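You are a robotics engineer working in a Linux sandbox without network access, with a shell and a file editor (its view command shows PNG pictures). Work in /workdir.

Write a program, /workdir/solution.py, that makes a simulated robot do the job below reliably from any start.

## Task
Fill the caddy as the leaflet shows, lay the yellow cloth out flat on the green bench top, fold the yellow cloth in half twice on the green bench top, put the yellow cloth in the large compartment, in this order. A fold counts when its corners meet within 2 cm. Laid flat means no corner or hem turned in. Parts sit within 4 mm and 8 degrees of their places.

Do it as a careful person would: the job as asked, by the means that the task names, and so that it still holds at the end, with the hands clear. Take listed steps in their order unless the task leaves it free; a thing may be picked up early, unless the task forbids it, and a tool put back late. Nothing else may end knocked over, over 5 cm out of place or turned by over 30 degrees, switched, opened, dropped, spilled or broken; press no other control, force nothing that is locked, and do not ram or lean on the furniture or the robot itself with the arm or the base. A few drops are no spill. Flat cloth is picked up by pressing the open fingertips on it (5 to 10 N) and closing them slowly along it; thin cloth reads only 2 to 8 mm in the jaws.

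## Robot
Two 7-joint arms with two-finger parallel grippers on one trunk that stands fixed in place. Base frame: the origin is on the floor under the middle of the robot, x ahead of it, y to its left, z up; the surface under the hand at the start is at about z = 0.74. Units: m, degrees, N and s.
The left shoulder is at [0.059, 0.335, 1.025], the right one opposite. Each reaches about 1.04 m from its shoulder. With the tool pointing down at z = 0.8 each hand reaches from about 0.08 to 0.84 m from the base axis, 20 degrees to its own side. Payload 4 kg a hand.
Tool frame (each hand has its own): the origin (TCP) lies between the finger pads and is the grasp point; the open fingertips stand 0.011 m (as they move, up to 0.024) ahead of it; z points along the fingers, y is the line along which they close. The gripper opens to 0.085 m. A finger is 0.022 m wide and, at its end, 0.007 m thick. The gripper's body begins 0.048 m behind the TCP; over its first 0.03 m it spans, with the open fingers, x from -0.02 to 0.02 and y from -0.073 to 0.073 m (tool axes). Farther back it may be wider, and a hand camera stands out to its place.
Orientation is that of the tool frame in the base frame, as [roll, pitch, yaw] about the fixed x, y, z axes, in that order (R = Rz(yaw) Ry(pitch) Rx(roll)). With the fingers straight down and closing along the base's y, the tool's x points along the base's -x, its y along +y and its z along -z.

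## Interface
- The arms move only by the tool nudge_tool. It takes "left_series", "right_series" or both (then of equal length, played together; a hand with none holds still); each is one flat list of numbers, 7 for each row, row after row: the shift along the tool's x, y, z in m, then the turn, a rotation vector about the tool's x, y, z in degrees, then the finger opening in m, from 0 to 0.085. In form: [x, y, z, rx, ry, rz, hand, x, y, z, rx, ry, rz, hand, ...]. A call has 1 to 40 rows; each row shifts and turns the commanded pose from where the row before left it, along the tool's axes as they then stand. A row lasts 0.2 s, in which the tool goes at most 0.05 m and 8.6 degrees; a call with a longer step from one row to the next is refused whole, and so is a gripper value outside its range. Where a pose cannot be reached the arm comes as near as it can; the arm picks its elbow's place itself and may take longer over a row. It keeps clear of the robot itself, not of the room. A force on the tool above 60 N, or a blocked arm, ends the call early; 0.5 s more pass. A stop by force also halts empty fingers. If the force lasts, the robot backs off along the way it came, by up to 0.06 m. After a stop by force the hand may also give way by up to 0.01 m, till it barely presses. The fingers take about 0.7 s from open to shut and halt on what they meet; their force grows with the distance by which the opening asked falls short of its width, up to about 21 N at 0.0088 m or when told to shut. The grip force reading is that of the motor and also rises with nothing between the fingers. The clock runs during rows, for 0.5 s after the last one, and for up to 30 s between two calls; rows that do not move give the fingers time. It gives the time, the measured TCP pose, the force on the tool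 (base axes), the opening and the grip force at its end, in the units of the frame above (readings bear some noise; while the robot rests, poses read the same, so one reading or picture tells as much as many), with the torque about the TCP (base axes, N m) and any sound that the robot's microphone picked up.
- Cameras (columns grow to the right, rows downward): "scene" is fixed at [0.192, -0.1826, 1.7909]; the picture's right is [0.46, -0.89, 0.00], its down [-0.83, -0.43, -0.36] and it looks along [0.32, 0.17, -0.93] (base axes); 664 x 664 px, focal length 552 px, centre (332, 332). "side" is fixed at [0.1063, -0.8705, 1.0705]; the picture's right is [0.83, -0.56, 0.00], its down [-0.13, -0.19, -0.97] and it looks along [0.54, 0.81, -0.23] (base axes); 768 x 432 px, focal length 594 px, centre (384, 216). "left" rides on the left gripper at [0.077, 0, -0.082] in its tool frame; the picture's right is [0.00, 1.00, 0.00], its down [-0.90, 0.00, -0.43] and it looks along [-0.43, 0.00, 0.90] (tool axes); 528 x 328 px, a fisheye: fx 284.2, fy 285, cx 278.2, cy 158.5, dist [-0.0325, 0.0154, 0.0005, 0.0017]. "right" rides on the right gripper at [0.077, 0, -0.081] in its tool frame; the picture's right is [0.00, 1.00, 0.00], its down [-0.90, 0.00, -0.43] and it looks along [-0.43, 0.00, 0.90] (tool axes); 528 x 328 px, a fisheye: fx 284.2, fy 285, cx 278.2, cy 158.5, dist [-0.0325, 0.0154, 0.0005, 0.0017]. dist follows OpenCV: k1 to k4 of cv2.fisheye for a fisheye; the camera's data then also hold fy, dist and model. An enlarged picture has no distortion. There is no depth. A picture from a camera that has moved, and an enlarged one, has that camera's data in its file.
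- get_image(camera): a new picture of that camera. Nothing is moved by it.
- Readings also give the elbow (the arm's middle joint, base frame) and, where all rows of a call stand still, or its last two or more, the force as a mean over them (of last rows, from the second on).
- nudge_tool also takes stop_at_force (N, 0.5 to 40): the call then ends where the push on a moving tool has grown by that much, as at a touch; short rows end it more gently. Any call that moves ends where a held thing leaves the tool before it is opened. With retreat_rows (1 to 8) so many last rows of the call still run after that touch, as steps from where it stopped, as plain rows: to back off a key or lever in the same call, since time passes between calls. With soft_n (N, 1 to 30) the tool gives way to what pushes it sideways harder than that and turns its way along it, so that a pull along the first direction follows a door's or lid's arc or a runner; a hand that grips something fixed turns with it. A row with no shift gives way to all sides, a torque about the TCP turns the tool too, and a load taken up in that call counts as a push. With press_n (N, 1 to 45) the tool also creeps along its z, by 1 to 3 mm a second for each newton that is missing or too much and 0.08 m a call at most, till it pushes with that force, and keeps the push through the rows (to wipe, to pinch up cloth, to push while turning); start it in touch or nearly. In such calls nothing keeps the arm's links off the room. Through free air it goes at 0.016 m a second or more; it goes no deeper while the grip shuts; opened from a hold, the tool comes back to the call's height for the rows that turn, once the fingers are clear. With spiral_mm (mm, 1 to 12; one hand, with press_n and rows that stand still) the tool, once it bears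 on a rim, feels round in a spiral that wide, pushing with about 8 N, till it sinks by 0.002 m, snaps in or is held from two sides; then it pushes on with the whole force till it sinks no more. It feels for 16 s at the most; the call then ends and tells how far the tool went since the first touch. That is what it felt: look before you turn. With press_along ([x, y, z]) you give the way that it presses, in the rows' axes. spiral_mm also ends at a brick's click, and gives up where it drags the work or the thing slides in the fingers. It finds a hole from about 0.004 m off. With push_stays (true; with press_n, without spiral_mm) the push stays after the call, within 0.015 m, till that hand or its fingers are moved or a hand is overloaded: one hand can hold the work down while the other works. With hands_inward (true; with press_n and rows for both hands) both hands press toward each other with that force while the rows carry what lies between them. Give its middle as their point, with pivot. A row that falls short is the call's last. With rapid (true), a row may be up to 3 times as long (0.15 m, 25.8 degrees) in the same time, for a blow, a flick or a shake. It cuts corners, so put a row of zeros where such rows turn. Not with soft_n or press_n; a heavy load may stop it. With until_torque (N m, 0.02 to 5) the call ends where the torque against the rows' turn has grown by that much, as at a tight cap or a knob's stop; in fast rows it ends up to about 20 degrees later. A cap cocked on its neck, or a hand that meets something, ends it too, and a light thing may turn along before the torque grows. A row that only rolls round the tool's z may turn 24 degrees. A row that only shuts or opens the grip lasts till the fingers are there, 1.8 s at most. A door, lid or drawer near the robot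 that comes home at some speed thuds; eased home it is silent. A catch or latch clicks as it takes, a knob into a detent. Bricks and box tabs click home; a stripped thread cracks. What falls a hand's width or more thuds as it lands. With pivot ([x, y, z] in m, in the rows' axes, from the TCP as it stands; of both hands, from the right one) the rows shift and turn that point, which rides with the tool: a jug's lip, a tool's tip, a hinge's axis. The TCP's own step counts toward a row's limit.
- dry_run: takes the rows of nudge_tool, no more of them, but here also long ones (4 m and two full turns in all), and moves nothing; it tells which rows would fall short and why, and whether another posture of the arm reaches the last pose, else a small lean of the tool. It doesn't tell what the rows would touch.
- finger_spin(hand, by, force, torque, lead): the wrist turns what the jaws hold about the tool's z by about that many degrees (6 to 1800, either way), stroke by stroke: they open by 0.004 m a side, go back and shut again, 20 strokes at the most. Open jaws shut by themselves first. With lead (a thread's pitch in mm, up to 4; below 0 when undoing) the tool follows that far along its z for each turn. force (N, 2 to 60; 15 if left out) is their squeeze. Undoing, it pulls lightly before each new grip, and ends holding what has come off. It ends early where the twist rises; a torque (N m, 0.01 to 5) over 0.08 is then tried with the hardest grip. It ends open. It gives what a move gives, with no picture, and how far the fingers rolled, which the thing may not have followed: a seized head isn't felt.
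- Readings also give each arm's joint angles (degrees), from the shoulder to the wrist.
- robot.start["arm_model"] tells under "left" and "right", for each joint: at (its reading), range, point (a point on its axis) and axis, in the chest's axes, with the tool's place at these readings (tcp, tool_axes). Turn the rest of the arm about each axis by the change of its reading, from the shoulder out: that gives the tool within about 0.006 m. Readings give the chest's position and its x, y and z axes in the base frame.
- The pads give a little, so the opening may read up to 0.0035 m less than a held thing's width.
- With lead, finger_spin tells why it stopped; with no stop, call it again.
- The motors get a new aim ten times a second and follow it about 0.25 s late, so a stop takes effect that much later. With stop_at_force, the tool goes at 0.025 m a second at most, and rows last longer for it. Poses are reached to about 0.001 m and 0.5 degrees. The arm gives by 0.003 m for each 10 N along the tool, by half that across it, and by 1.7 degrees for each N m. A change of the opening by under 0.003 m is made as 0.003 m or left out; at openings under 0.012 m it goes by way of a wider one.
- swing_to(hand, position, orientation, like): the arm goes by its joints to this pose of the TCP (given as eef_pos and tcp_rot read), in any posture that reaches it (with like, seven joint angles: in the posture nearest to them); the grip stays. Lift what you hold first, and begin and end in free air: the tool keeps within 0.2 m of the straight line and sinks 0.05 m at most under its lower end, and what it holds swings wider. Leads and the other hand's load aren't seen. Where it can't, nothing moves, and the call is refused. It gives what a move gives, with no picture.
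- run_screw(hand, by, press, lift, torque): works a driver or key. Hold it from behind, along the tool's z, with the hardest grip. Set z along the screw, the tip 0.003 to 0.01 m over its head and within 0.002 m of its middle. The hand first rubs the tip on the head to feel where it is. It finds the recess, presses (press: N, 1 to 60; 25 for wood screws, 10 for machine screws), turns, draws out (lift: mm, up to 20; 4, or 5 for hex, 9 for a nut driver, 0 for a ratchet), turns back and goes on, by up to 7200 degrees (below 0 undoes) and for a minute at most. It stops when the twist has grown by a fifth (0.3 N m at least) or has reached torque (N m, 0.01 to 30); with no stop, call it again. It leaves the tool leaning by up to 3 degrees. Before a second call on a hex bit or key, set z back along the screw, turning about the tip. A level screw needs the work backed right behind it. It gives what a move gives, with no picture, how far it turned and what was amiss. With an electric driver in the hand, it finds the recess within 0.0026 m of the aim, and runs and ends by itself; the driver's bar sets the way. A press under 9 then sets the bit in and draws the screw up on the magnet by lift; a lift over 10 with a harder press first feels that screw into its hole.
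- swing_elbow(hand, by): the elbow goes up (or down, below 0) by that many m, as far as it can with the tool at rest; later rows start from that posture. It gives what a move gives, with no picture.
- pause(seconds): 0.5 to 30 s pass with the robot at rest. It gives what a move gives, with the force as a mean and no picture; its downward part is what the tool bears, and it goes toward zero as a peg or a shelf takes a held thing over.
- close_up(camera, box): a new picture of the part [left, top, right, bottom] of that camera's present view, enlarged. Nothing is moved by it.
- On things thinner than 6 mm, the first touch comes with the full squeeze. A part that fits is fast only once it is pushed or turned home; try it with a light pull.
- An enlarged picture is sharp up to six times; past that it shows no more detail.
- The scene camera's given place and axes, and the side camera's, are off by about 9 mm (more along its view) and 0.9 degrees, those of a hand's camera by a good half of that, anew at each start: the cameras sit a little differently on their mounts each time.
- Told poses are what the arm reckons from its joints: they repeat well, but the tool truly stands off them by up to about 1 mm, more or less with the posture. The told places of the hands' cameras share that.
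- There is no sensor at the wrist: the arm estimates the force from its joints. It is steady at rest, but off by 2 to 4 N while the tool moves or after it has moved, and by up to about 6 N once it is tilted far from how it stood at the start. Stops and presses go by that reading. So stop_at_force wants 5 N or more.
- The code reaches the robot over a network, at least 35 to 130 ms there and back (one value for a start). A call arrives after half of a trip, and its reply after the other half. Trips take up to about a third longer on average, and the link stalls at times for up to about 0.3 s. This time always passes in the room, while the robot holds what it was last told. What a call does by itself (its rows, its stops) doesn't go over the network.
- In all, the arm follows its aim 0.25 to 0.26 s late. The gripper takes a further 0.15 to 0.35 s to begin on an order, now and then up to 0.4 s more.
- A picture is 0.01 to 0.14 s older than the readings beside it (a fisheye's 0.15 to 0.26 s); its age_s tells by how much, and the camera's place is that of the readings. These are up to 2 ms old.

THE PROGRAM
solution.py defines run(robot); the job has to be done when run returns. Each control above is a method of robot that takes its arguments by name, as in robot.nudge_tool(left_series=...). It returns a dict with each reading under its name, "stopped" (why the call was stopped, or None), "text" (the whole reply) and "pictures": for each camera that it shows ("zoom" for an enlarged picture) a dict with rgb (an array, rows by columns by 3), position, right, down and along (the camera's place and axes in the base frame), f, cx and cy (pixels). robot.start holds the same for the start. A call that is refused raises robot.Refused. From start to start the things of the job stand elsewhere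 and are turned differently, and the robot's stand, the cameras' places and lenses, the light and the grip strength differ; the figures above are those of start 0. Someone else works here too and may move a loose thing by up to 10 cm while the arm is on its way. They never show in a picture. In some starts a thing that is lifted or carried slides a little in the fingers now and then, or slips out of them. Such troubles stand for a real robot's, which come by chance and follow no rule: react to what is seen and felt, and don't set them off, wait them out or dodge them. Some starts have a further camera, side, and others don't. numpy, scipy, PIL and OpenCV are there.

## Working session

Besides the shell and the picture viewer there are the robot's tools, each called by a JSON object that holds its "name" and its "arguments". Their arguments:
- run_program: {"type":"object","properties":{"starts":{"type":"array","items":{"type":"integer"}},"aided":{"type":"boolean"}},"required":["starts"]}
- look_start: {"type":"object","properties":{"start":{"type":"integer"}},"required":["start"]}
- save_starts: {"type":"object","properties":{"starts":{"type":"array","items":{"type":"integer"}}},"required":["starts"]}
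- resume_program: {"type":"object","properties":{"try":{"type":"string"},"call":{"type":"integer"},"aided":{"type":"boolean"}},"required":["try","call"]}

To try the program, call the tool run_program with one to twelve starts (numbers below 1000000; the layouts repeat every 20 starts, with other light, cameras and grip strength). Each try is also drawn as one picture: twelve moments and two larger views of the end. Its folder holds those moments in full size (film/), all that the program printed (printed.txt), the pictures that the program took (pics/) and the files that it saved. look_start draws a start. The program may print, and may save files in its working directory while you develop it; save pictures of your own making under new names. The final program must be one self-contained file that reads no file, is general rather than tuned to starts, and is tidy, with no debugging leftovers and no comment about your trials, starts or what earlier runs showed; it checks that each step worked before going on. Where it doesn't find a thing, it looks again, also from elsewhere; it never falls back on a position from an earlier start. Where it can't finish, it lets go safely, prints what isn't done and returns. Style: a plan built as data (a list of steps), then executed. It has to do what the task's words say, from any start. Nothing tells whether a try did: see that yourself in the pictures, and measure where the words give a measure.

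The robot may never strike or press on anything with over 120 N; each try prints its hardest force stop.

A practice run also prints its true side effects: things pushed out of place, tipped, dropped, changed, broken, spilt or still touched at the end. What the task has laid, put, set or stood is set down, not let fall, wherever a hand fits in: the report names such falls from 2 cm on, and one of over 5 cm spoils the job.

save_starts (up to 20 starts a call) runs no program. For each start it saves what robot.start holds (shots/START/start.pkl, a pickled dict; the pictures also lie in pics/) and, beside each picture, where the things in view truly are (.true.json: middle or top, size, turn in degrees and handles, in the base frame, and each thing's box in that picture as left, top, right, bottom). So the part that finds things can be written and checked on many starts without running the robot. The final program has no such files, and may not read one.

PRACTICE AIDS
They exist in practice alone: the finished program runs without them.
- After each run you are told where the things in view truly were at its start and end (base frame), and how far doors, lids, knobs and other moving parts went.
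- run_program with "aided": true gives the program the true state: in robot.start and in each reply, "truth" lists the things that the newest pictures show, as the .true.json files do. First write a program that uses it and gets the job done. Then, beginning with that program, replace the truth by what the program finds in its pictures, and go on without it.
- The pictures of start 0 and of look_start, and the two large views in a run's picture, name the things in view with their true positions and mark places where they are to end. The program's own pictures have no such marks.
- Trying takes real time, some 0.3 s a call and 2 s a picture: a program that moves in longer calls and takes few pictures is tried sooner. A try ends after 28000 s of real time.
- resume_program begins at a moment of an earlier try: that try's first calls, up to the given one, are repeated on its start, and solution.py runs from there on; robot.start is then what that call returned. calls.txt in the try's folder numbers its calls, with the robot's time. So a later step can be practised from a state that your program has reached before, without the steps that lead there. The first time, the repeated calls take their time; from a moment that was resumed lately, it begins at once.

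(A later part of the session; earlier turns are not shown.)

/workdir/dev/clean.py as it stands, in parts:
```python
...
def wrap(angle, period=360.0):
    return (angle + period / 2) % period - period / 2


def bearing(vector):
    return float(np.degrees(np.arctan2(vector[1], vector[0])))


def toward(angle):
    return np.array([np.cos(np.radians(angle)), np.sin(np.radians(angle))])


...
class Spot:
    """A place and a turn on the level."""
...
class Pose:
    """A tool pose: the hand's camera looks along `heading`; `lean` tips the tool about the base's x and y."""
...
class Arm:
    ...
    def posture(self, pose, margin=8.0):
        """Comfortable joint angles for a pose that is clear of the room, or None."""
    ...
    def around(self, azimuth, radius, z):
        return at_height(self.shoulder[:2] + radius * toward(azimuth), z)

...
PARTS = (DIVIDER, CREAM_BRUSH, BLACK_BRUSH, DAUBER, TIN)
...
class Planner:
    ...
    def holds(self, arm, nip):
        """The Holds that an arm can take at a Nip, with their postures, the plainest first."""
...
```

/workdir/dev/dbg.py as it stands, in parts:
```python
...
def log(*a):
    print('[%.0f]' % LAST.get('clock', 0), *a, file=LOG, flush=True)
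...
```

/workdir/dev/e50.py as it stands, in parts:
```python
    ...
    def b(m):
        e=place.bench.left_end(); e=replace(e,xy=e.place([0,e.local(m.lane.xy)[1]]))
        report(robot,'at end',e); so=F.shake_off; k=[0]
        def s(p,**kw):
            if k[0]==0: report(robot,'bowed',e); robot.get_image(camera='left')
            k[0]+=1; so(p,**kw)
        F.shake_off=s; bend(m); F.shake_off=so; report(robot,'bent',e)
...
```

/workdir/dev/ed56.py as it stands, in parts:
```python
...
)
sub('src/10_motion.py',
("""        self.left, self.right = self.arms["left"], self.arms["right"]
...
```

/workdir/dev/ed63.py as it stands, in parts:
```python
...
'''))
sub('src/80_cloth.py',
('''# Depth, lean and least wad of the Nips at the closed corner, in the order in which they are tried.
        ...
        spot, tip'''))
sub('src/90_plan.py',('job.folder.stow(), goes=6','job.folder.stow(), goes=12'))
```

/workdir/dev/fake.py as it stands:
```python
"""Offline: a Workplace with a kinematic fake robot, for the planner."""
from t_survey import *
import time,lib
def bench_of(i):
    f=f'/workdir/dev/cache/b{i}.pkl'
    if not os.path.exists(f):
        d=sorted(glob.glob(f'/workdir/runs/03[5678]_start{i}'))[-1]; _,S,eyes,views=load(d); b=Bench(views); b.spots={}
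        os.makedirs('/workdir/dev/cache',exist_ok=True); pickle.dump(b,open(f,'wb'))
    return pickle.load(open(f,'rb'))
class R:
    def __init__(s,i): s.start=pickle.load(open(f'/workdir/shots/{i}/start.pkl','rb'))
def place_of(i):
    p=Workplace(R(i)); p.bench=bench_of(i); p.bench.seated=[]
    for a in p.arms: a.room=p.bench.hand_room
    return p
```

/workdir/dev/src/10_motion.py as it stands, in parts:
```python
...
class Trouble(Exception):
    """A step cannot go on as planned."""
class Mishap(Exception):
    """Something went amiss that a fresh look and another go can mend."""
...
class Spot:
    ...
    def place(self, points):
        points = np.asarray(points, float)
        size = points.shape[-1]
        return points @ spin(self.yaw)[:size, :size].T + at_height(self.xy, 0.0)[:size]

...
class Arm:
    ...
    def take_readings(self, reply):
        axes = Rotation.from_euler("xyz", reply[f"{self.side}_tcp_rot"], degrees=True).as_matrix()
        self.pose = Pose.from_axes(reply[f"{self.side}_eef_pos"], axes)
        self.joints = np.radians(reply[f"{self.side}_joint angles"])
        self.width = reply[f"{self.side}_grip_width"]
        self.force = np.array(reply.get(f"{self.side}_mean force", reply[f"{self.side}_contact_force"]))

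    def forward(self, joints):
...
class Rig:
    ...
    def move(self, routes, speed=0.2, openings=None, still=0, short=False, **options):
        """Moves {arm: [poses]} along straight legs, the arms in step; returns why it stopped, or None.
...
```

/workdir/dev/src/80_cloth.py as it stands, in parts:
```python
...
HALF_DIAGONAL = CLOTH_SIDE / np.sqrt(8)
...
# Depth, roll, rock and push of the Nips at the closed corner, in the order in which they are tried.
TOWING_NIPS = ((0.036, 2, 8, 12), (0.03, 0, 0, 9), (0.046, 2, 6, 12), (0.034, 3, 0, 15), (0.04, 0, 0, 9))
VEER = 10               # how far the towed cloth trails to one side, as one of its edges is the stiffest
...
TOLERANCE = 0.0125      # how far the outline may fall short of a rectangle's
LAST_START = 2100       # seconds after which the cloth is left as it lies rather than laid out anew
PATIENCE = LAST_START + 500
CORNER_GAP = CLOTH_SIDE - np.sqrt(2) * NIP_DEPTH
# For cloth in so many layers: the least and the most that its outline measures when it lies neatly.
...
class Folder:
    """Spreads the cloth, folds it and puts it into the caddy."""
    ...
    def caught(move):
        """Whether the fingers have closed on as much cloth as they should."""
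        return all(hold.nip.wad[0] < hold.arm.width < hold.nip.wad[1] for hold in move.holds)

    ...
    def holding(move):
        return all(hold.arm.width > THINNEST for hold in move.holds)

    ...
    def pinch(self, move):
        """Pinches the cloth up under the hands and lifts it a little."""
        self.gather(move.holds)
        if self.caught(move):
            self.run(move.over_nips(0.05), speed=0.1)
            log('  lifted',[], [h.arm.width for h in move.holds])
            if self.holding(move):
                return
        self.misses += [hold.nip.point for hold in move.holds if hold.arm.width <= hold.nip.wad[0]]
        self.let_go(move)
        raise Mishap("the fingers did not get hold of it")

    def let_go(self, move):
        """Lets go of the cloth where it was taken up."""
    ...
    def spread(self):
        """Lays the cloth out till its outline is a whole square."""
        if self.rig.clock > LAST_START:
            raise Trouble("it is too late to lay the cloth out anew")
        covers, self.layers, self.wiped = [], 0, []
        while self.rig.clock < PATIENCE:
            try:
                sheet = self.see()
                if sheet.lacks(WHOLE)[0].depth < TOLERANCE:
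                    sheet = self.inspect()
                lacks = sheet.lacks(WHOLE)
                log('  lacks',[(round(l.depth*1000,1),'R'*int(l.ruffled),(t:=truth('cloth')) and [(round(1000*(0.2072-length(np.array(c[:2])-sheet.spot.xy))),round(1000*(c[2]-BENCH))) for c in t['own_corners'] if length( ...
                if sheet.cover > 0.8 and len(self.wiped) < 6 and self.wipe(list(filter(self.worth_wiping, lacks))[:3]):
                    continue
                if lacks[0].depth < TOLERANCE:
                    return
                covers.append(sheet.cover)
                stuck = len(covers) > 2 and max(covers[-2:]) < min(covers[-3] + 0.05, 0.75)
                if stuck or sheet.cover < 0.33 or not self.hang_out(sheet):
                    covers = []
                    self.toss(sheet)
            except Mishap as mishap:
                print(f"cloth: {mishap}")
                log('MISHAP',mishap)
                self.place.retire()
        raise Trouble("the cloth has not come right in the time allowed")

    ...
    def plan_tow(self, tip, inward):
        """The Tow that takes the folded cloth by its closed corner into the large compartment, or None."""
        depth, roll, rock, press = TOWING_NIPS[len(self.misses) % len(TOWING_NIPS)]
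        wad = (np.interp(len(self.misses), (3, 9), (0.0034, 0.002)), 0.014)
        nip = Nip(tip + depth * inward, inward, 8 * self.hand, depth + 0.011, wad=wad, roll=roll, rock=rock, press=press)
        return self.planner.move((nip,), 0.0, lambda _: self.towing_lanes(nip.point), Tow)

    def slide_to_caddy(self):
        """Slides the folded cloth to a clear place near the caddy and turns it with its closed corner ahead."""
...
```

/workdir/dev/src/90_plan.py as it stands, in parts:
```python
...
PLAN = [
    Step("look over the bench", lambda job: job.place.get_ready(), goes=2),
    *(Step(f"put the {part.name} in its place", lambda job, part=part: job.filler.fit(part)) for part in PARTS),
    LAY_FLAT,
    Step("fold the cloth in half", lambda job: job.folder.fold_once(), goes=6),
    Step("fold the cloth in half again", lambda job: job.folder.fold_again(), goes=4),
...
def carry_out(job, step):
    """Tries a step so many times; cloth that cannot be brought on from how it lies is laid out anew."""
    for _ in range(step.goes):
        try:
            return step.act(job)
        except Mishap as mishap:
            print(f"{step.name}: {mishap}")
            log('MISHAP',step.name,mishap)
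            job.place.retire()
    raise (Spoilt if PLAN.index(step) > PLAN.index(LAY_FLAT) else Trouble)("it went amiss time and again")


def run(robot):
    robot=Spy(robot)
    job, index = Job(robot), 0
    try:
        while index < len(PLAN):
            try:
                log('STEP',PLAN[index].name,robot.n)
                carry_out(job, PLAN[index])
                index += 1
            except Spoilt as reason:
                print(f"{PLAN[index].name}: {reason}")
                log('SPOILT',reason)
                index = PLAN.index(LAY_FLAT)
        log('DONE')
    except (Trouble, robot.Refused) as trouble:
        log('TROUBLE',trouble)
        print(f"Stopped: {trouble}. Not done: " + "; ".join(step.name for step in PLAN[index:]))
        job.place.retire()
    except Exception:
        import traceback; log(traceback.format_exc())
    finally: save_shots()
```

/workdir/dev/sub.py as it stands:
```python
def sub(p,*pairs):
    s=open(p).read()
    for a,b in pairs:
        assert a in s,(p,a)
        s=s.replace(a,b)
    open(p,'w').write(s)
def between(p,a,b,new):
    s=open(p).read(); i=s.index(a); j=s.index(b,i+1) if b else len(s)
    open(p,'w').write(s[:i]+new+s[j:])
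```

```bash
cd /workdir/dev; cat > ed64.py <<'EOF'
from sub import *
sub('src/80_cloth.py',
('(0.046, 2, 6, 12), (0.034, 3, 0, 15), (0.04, 0, 0, 9))','(0.042, 2, 7, 12), (0.034, 3, 0, 15), (0.032, 1, 11, 10))'),
('''            if self.holding(move):
                return
''','''            if self.caught(move):
                return
'''),
('''        self.let_go(move)
        raise Mishap("the fingers did not get hold of it")

    def let_go''','''        held = " and ".join(f"{1000 * hold.arm.width:.1f}" for hold in move.holds)
        self.let_go(move)
        raise Mishap(f"the fingers got no good hold of it ({held} mm)")

    def let_go'''),
('''LAST_START = 2100       # seconds after which the cloth is left as it lies rather than laid out anew
PATIENCE = LAST_START + 500
''','''PATIENCE = 2700         # seconds after which the job is given up
LAST_START = PATIENCE - 450     # from then on the cloth is left as it lies rather than laid out anew
'''),
('while self.rig.clock < PATIENCE:','while self.rig.clock < PATIENCE - 200:'))
sub('src/90_plan.py',
('''    for _ in range(step.goes):
        try:''','''    for _ in range(step.goes):
        if job.place.rig.clock > PATIENCE:
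            raise Trouble("the time allowed is up")
        try:'''),
('''    except (Trouble, robot.Refused) as trouble:
        log('TROUBLE',trouble)
''','''        print(f"Done after {job.place.rig.clock:.0f} s.")
    except Exception as trouble:
        log('TROUBLE',trouble)
'''),
('''    except Exception:
        import traceback; log(traceback.format_exc())
''',''))
sub('src/10_motion.py',('''        self.force = np.array(reply.get(f"{self.side}_mean force", reply[f"{self.side}_contact_force"]))
''',''))
EOF
python3 ed64.py; python3 final.py; ./build.sh; cat t_b2.py | head -30; tail -32 clean.py; grep -n "def pinch" -A14 clean.py; grep -n "def gather" -A8 clean.py; grep -n "def check_hold" -A8 clean.py; grep -n "def confirm" -A12 clean.py;  grep -n "def gets_through" -A8 clean.py; grep -n "def insert" -A36 clean.py | tail -16
```

```text
undefined set()
unused defs []
unused globals []
unused imports []
unused attrs set()
unused local over_nips {'opening'}
unused local over_nips {'opening'}
long [] 2814
from fake import *
lib.log=lambda *a: None
p=place_of(19); p.bench.seated=list(PARTS); F=Folder(p); F.hand=1
for a in p.arms:
    home=Pose(a.around(a.sign*47,0.40,1.02),a.sign*110); a.aim=a.pose=home; a.joints=a.posture(home)
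got=[]; F.slide=got.append
for y in (0.535,0.565,0.58):
    F.quarter=lambda:(Spot(np.array([0.41,y]),90.6),None); t=time.time()
    F.slide_to_caddy(); print(got[-1].holds[0].nip.point,got[-1].lane,time.time()-t)
F.quarter=lambda:(Spot(np.array([0.43,0.4]),-45),None); m=F.jut_out(); print(m.lane,[list(k.values())[0].pos.round(3) for k in m.keys()])
c=p.bench.caddy; m=F.plan_centring(Spot(c.place(COMPARTMENT[0])+0.02,c.yaw+15)); print(m.lane)
    Step("see that it lies within the walls", lambda job: job.folder.tuck_in(), goes=4),
    Step("take the hands clear", lambda job: job.place.retire()),
]


def carry_out(job, step):
    """Tries a step so many times; cloth that cannot be brought on from how it lies is laid out anew."""
    for _ in range(step.goes):
        if job.place.rig.clock > PATIENCE:
            raise Trouble("the time allowed is up")
        try:
            return step.act(job)
        except Mishap as mishap:
            print(f"{step.name}: {mishap}")
            job.place.retire()
    raise (Spoilt if PLAN.index(step) > PLAN.index(LAY_FLAT) else Trouble)("it went amiss time and again")


def run(robot):
    job, index = Job(robot), 0
    try:
        while index < len(PLAN):
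            try:
                carry_out(job, PLAN[index])
                index += 1
            except Spoilt as reason:
                print(f"{PLAN[index].name}: {reason}")
                index = PLAN.index(LAY_FLAT)
        print(f"Done after {job.place.rig.clock:.0f} s.")
    except Exception as trouble:
        print(f"Stopped: {trouble}. Not done: " + "; ".join(step.name for step in PLAN[index:]))
        job.place.retire()
2319:    def pinch(self, move):
2320-        """Pinches the cloth up under the hands and lifts it a little."""
2321-        self.gather(move.holds)
2322-        if self.caught(move):
2323-            self.run(move.over_nips(0.05), speed=0.1)
2324-            if self.caught(move):
2325-                return
2326-        self.misses += [hold.nip.point for hold in move.holds if hold.arm.width <= hold.nip.wad[0]]
2327-        held = " and ".join(f"{1000 * hold.arm.width:.1f}" for hold in move.holds)
2328-        self.let_go(move)
2329-        raise Mishap(f"the fingers got no good hold of it ({held} mm)")
2330-
2331-    def let_go(self, move):
2332-        """Lets go of the cloth where it was taken up."""
2333-        self.shake_off(move.over_nips(0.012), speed=0.1)
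2312:    def gather(self, holds):
2313-        """Closes the fingers along the cloth and takes the push off them."""
2314-        span = holds[0].nip.span
2315-        self.stroke(holds, np.linspace(span, 0.0, int(span / 0.0065) + 2))
2316-        self.rig.play({hold.arm: [(hold.arm.aim.shifted(0.001 * min(row, 6) * UP), 0.0) for row in range(1, 9)]
2317-                       for hold in holds})
2318-
2319-    def pinch(self, move):
2320-        """Pinches the cloth up under the hands and lifts it a little."""
1292:    def check_hold(self, grasp):
1293-        if not grasp.firm:
1294-            if grasp.arm.width < 0.001:
1295-                self.place.withdraw(grasp.arm)
1296-            self.bench.spots[grasp.part] = Spot(grasp.arm.pose.pos[:2], grasp.arm.pose.heading)
1297-            raise Mishap("it slipped out of the fingers")
1298-
1299-    def carry(self, grasp, spot, roll=0.0):
1300-        """Carries the held part to just over a Spot."""
2128:    def confirm(self, move):
2129-        """The Move, or one of its spares, that the arms get through from where they now stand over its Nips."""
2130-        postures = {hold.arm: hold.arm.joints for hold in move.holds}
2131-        for option in (move, *move.spares):
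2132-            if self.feasible(option, postures):
2133-                if len(postures) == 1 or self.place.rig.gets_through(option.keys()):
2134-                    return option
2135-                self.barred.append(option)
2136-        self.barred.append(move)
2137-        raise Mishap("the arms stand awkwardly")
2138-
2139-    def move_home(self, nips, gap, lay, home):
2140-        return self.move(nips, gap, lambda holds: self.lanes(holds, gap, lay, home))
392:    def gets_through(self, keys):
393-        """Whether the robot itself sees nothing against running the hands through [{arm: pose}, ...]."""
394-        series = {f"{arm.side}_series": as_rows(arm.aim, [(poses[arm], 0.0) for poses in keys]) for arm in keys[0]}
395-        try:
396-            return "fall short" not in self.robot.dry_run(**series)["text"]
397-        except self.robot.Refused:
398-            return True
399-
400-    def move(self, routes, speed=0.2, openings=None, still=0, short=False, **options):
1667-        steps = np.array([np.interp(range(rows[-1]), rows, values) for values in course.T]).T
1668-        self.rig.bear_down(arm, [pose(*step, foot) for step in steps], 6)
1669-        if arm.pose.pos[2] > home.pos[2] + 0.0015:
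1670-            self.rig.bear_down(arm, [arm.aim] * 8, 9)
1671-        self.check_hold(grasp)
1672-        if arm.pose.pos[2] > home.pos[2] + 0.009:
1673-            return False
1674-        rise = self.feel_top(grasp, home)
1675-        if abs(rise) < 0.0025:
1676-            return True
1677-        self.rig.grip({arm: part.size[1] + 0.012})
1678-        self.rig.feel(arm, home.shifted(rise * UP), home.pos[2] + rise)
1679-        self.clasp(grasp)
1680-        self.check_hold(grasp)
1681-        return False
1682-
```

```bash
cd /workdir/dev; cat > ed65.py <<'EOF'
from sub import *
sub('src/80_cloth.py',('PATIENCE = 2700 ','PATIENCE = 2450 '))
sub('src/90_plan.py',
('''                log('STEP',PLAN[index].name,robot.n)
''','''                log('STEP',PLAN[index].name,robot.n)
                print(f"At {job.place.rig.clock:.0f} s: {PLAN[index].name}.")
'''))
EOF
python3 ed65.py; python3 final.py; ./build.sh; cat > t_b3.py <<'EOF'
from fake import *
lib.log=lambda *a: None
p=place_of(19); p.bench.seated=list(PARTS); F=Folder(p); F.hand=1
for a in p.arms:
    home=Pose(a.around(a.sign*47,0.40,1.02),a.sign*110); a.aim=a.pose=home; a.joints=a.posture(home)
got=[]; F.slide=got.append
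F.quarter=lambda:(Spot(np.array([0.41,0.55]),90.6),None); F.slide_to_caddy(); b=got[-1].lane; print(b)
yaw=90.6+wrap(b.yaw-bearing(got[-1].holds[0].nip.inward))
for k in range(11):
    F.misses=[0]*k; m=F.plan_tow(Spot(b.xy,yaw).place([-HALF_DIAGONAL,0]),toward(yaw)); n=m.holds[0].nip; print(k,n.span,n.still,n.wad,n.roll,n.rock,n.press,n.slant)
EOF
python3 t_b3.py; cp clean.py ../solution.py; cp clean.py solution_0812.py; cd ..; python3 -c "import solution; print(solution.PATIENCE, solution.LAST_START)"
```

```text
undefined set()
unused defs []
unused globals []
unused imports []
unused attrs set()
unused local over_nips {'opening'}
unused local over_nips {'opening'}
long [] 2815
Spot(xy=array([0.4288, 0.0179]), yaw=153.36562955487238)
0 0.047 1.0 (np.float64(0.0034), 0.014) 2 8 12 8
1 0.040999999999999995 1.0 (np.float64(0.0034), 0.014) 0 0 9 8
2 0.053000000000000005 1.0 (np.float64(0.0034), 0.014) 2 7 12 8
3 0.045 1.0 (np.float64(0.0034), 0.014) 3 0 15 8
4 0.043 1.0 (np.float64(0.0031666666666666666), 0.014) 1 11 10 8
5 0.047 1.0 (np.float64(0.0029333333333333334), 0.014) 2 8 12 8
6 0.040999999999999995 1.0 (np.float64(0.0027), 0.014) 0 0 9 8
7 0.053000000000000005 1.0 (np.float64(0.0024666666666666665), 0.014) 2 7 12 8
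8 0.045 1.0 (np.float64(0.0022333333333333333), 0.014) 3 0 15 8
9 0.043 1.0 (np.float64(0.002), 0.014) 1 11 10 8
10 0.047 1.0 (np.float64(0.002), 0.014) 2 8 12 8
2450 2000
```

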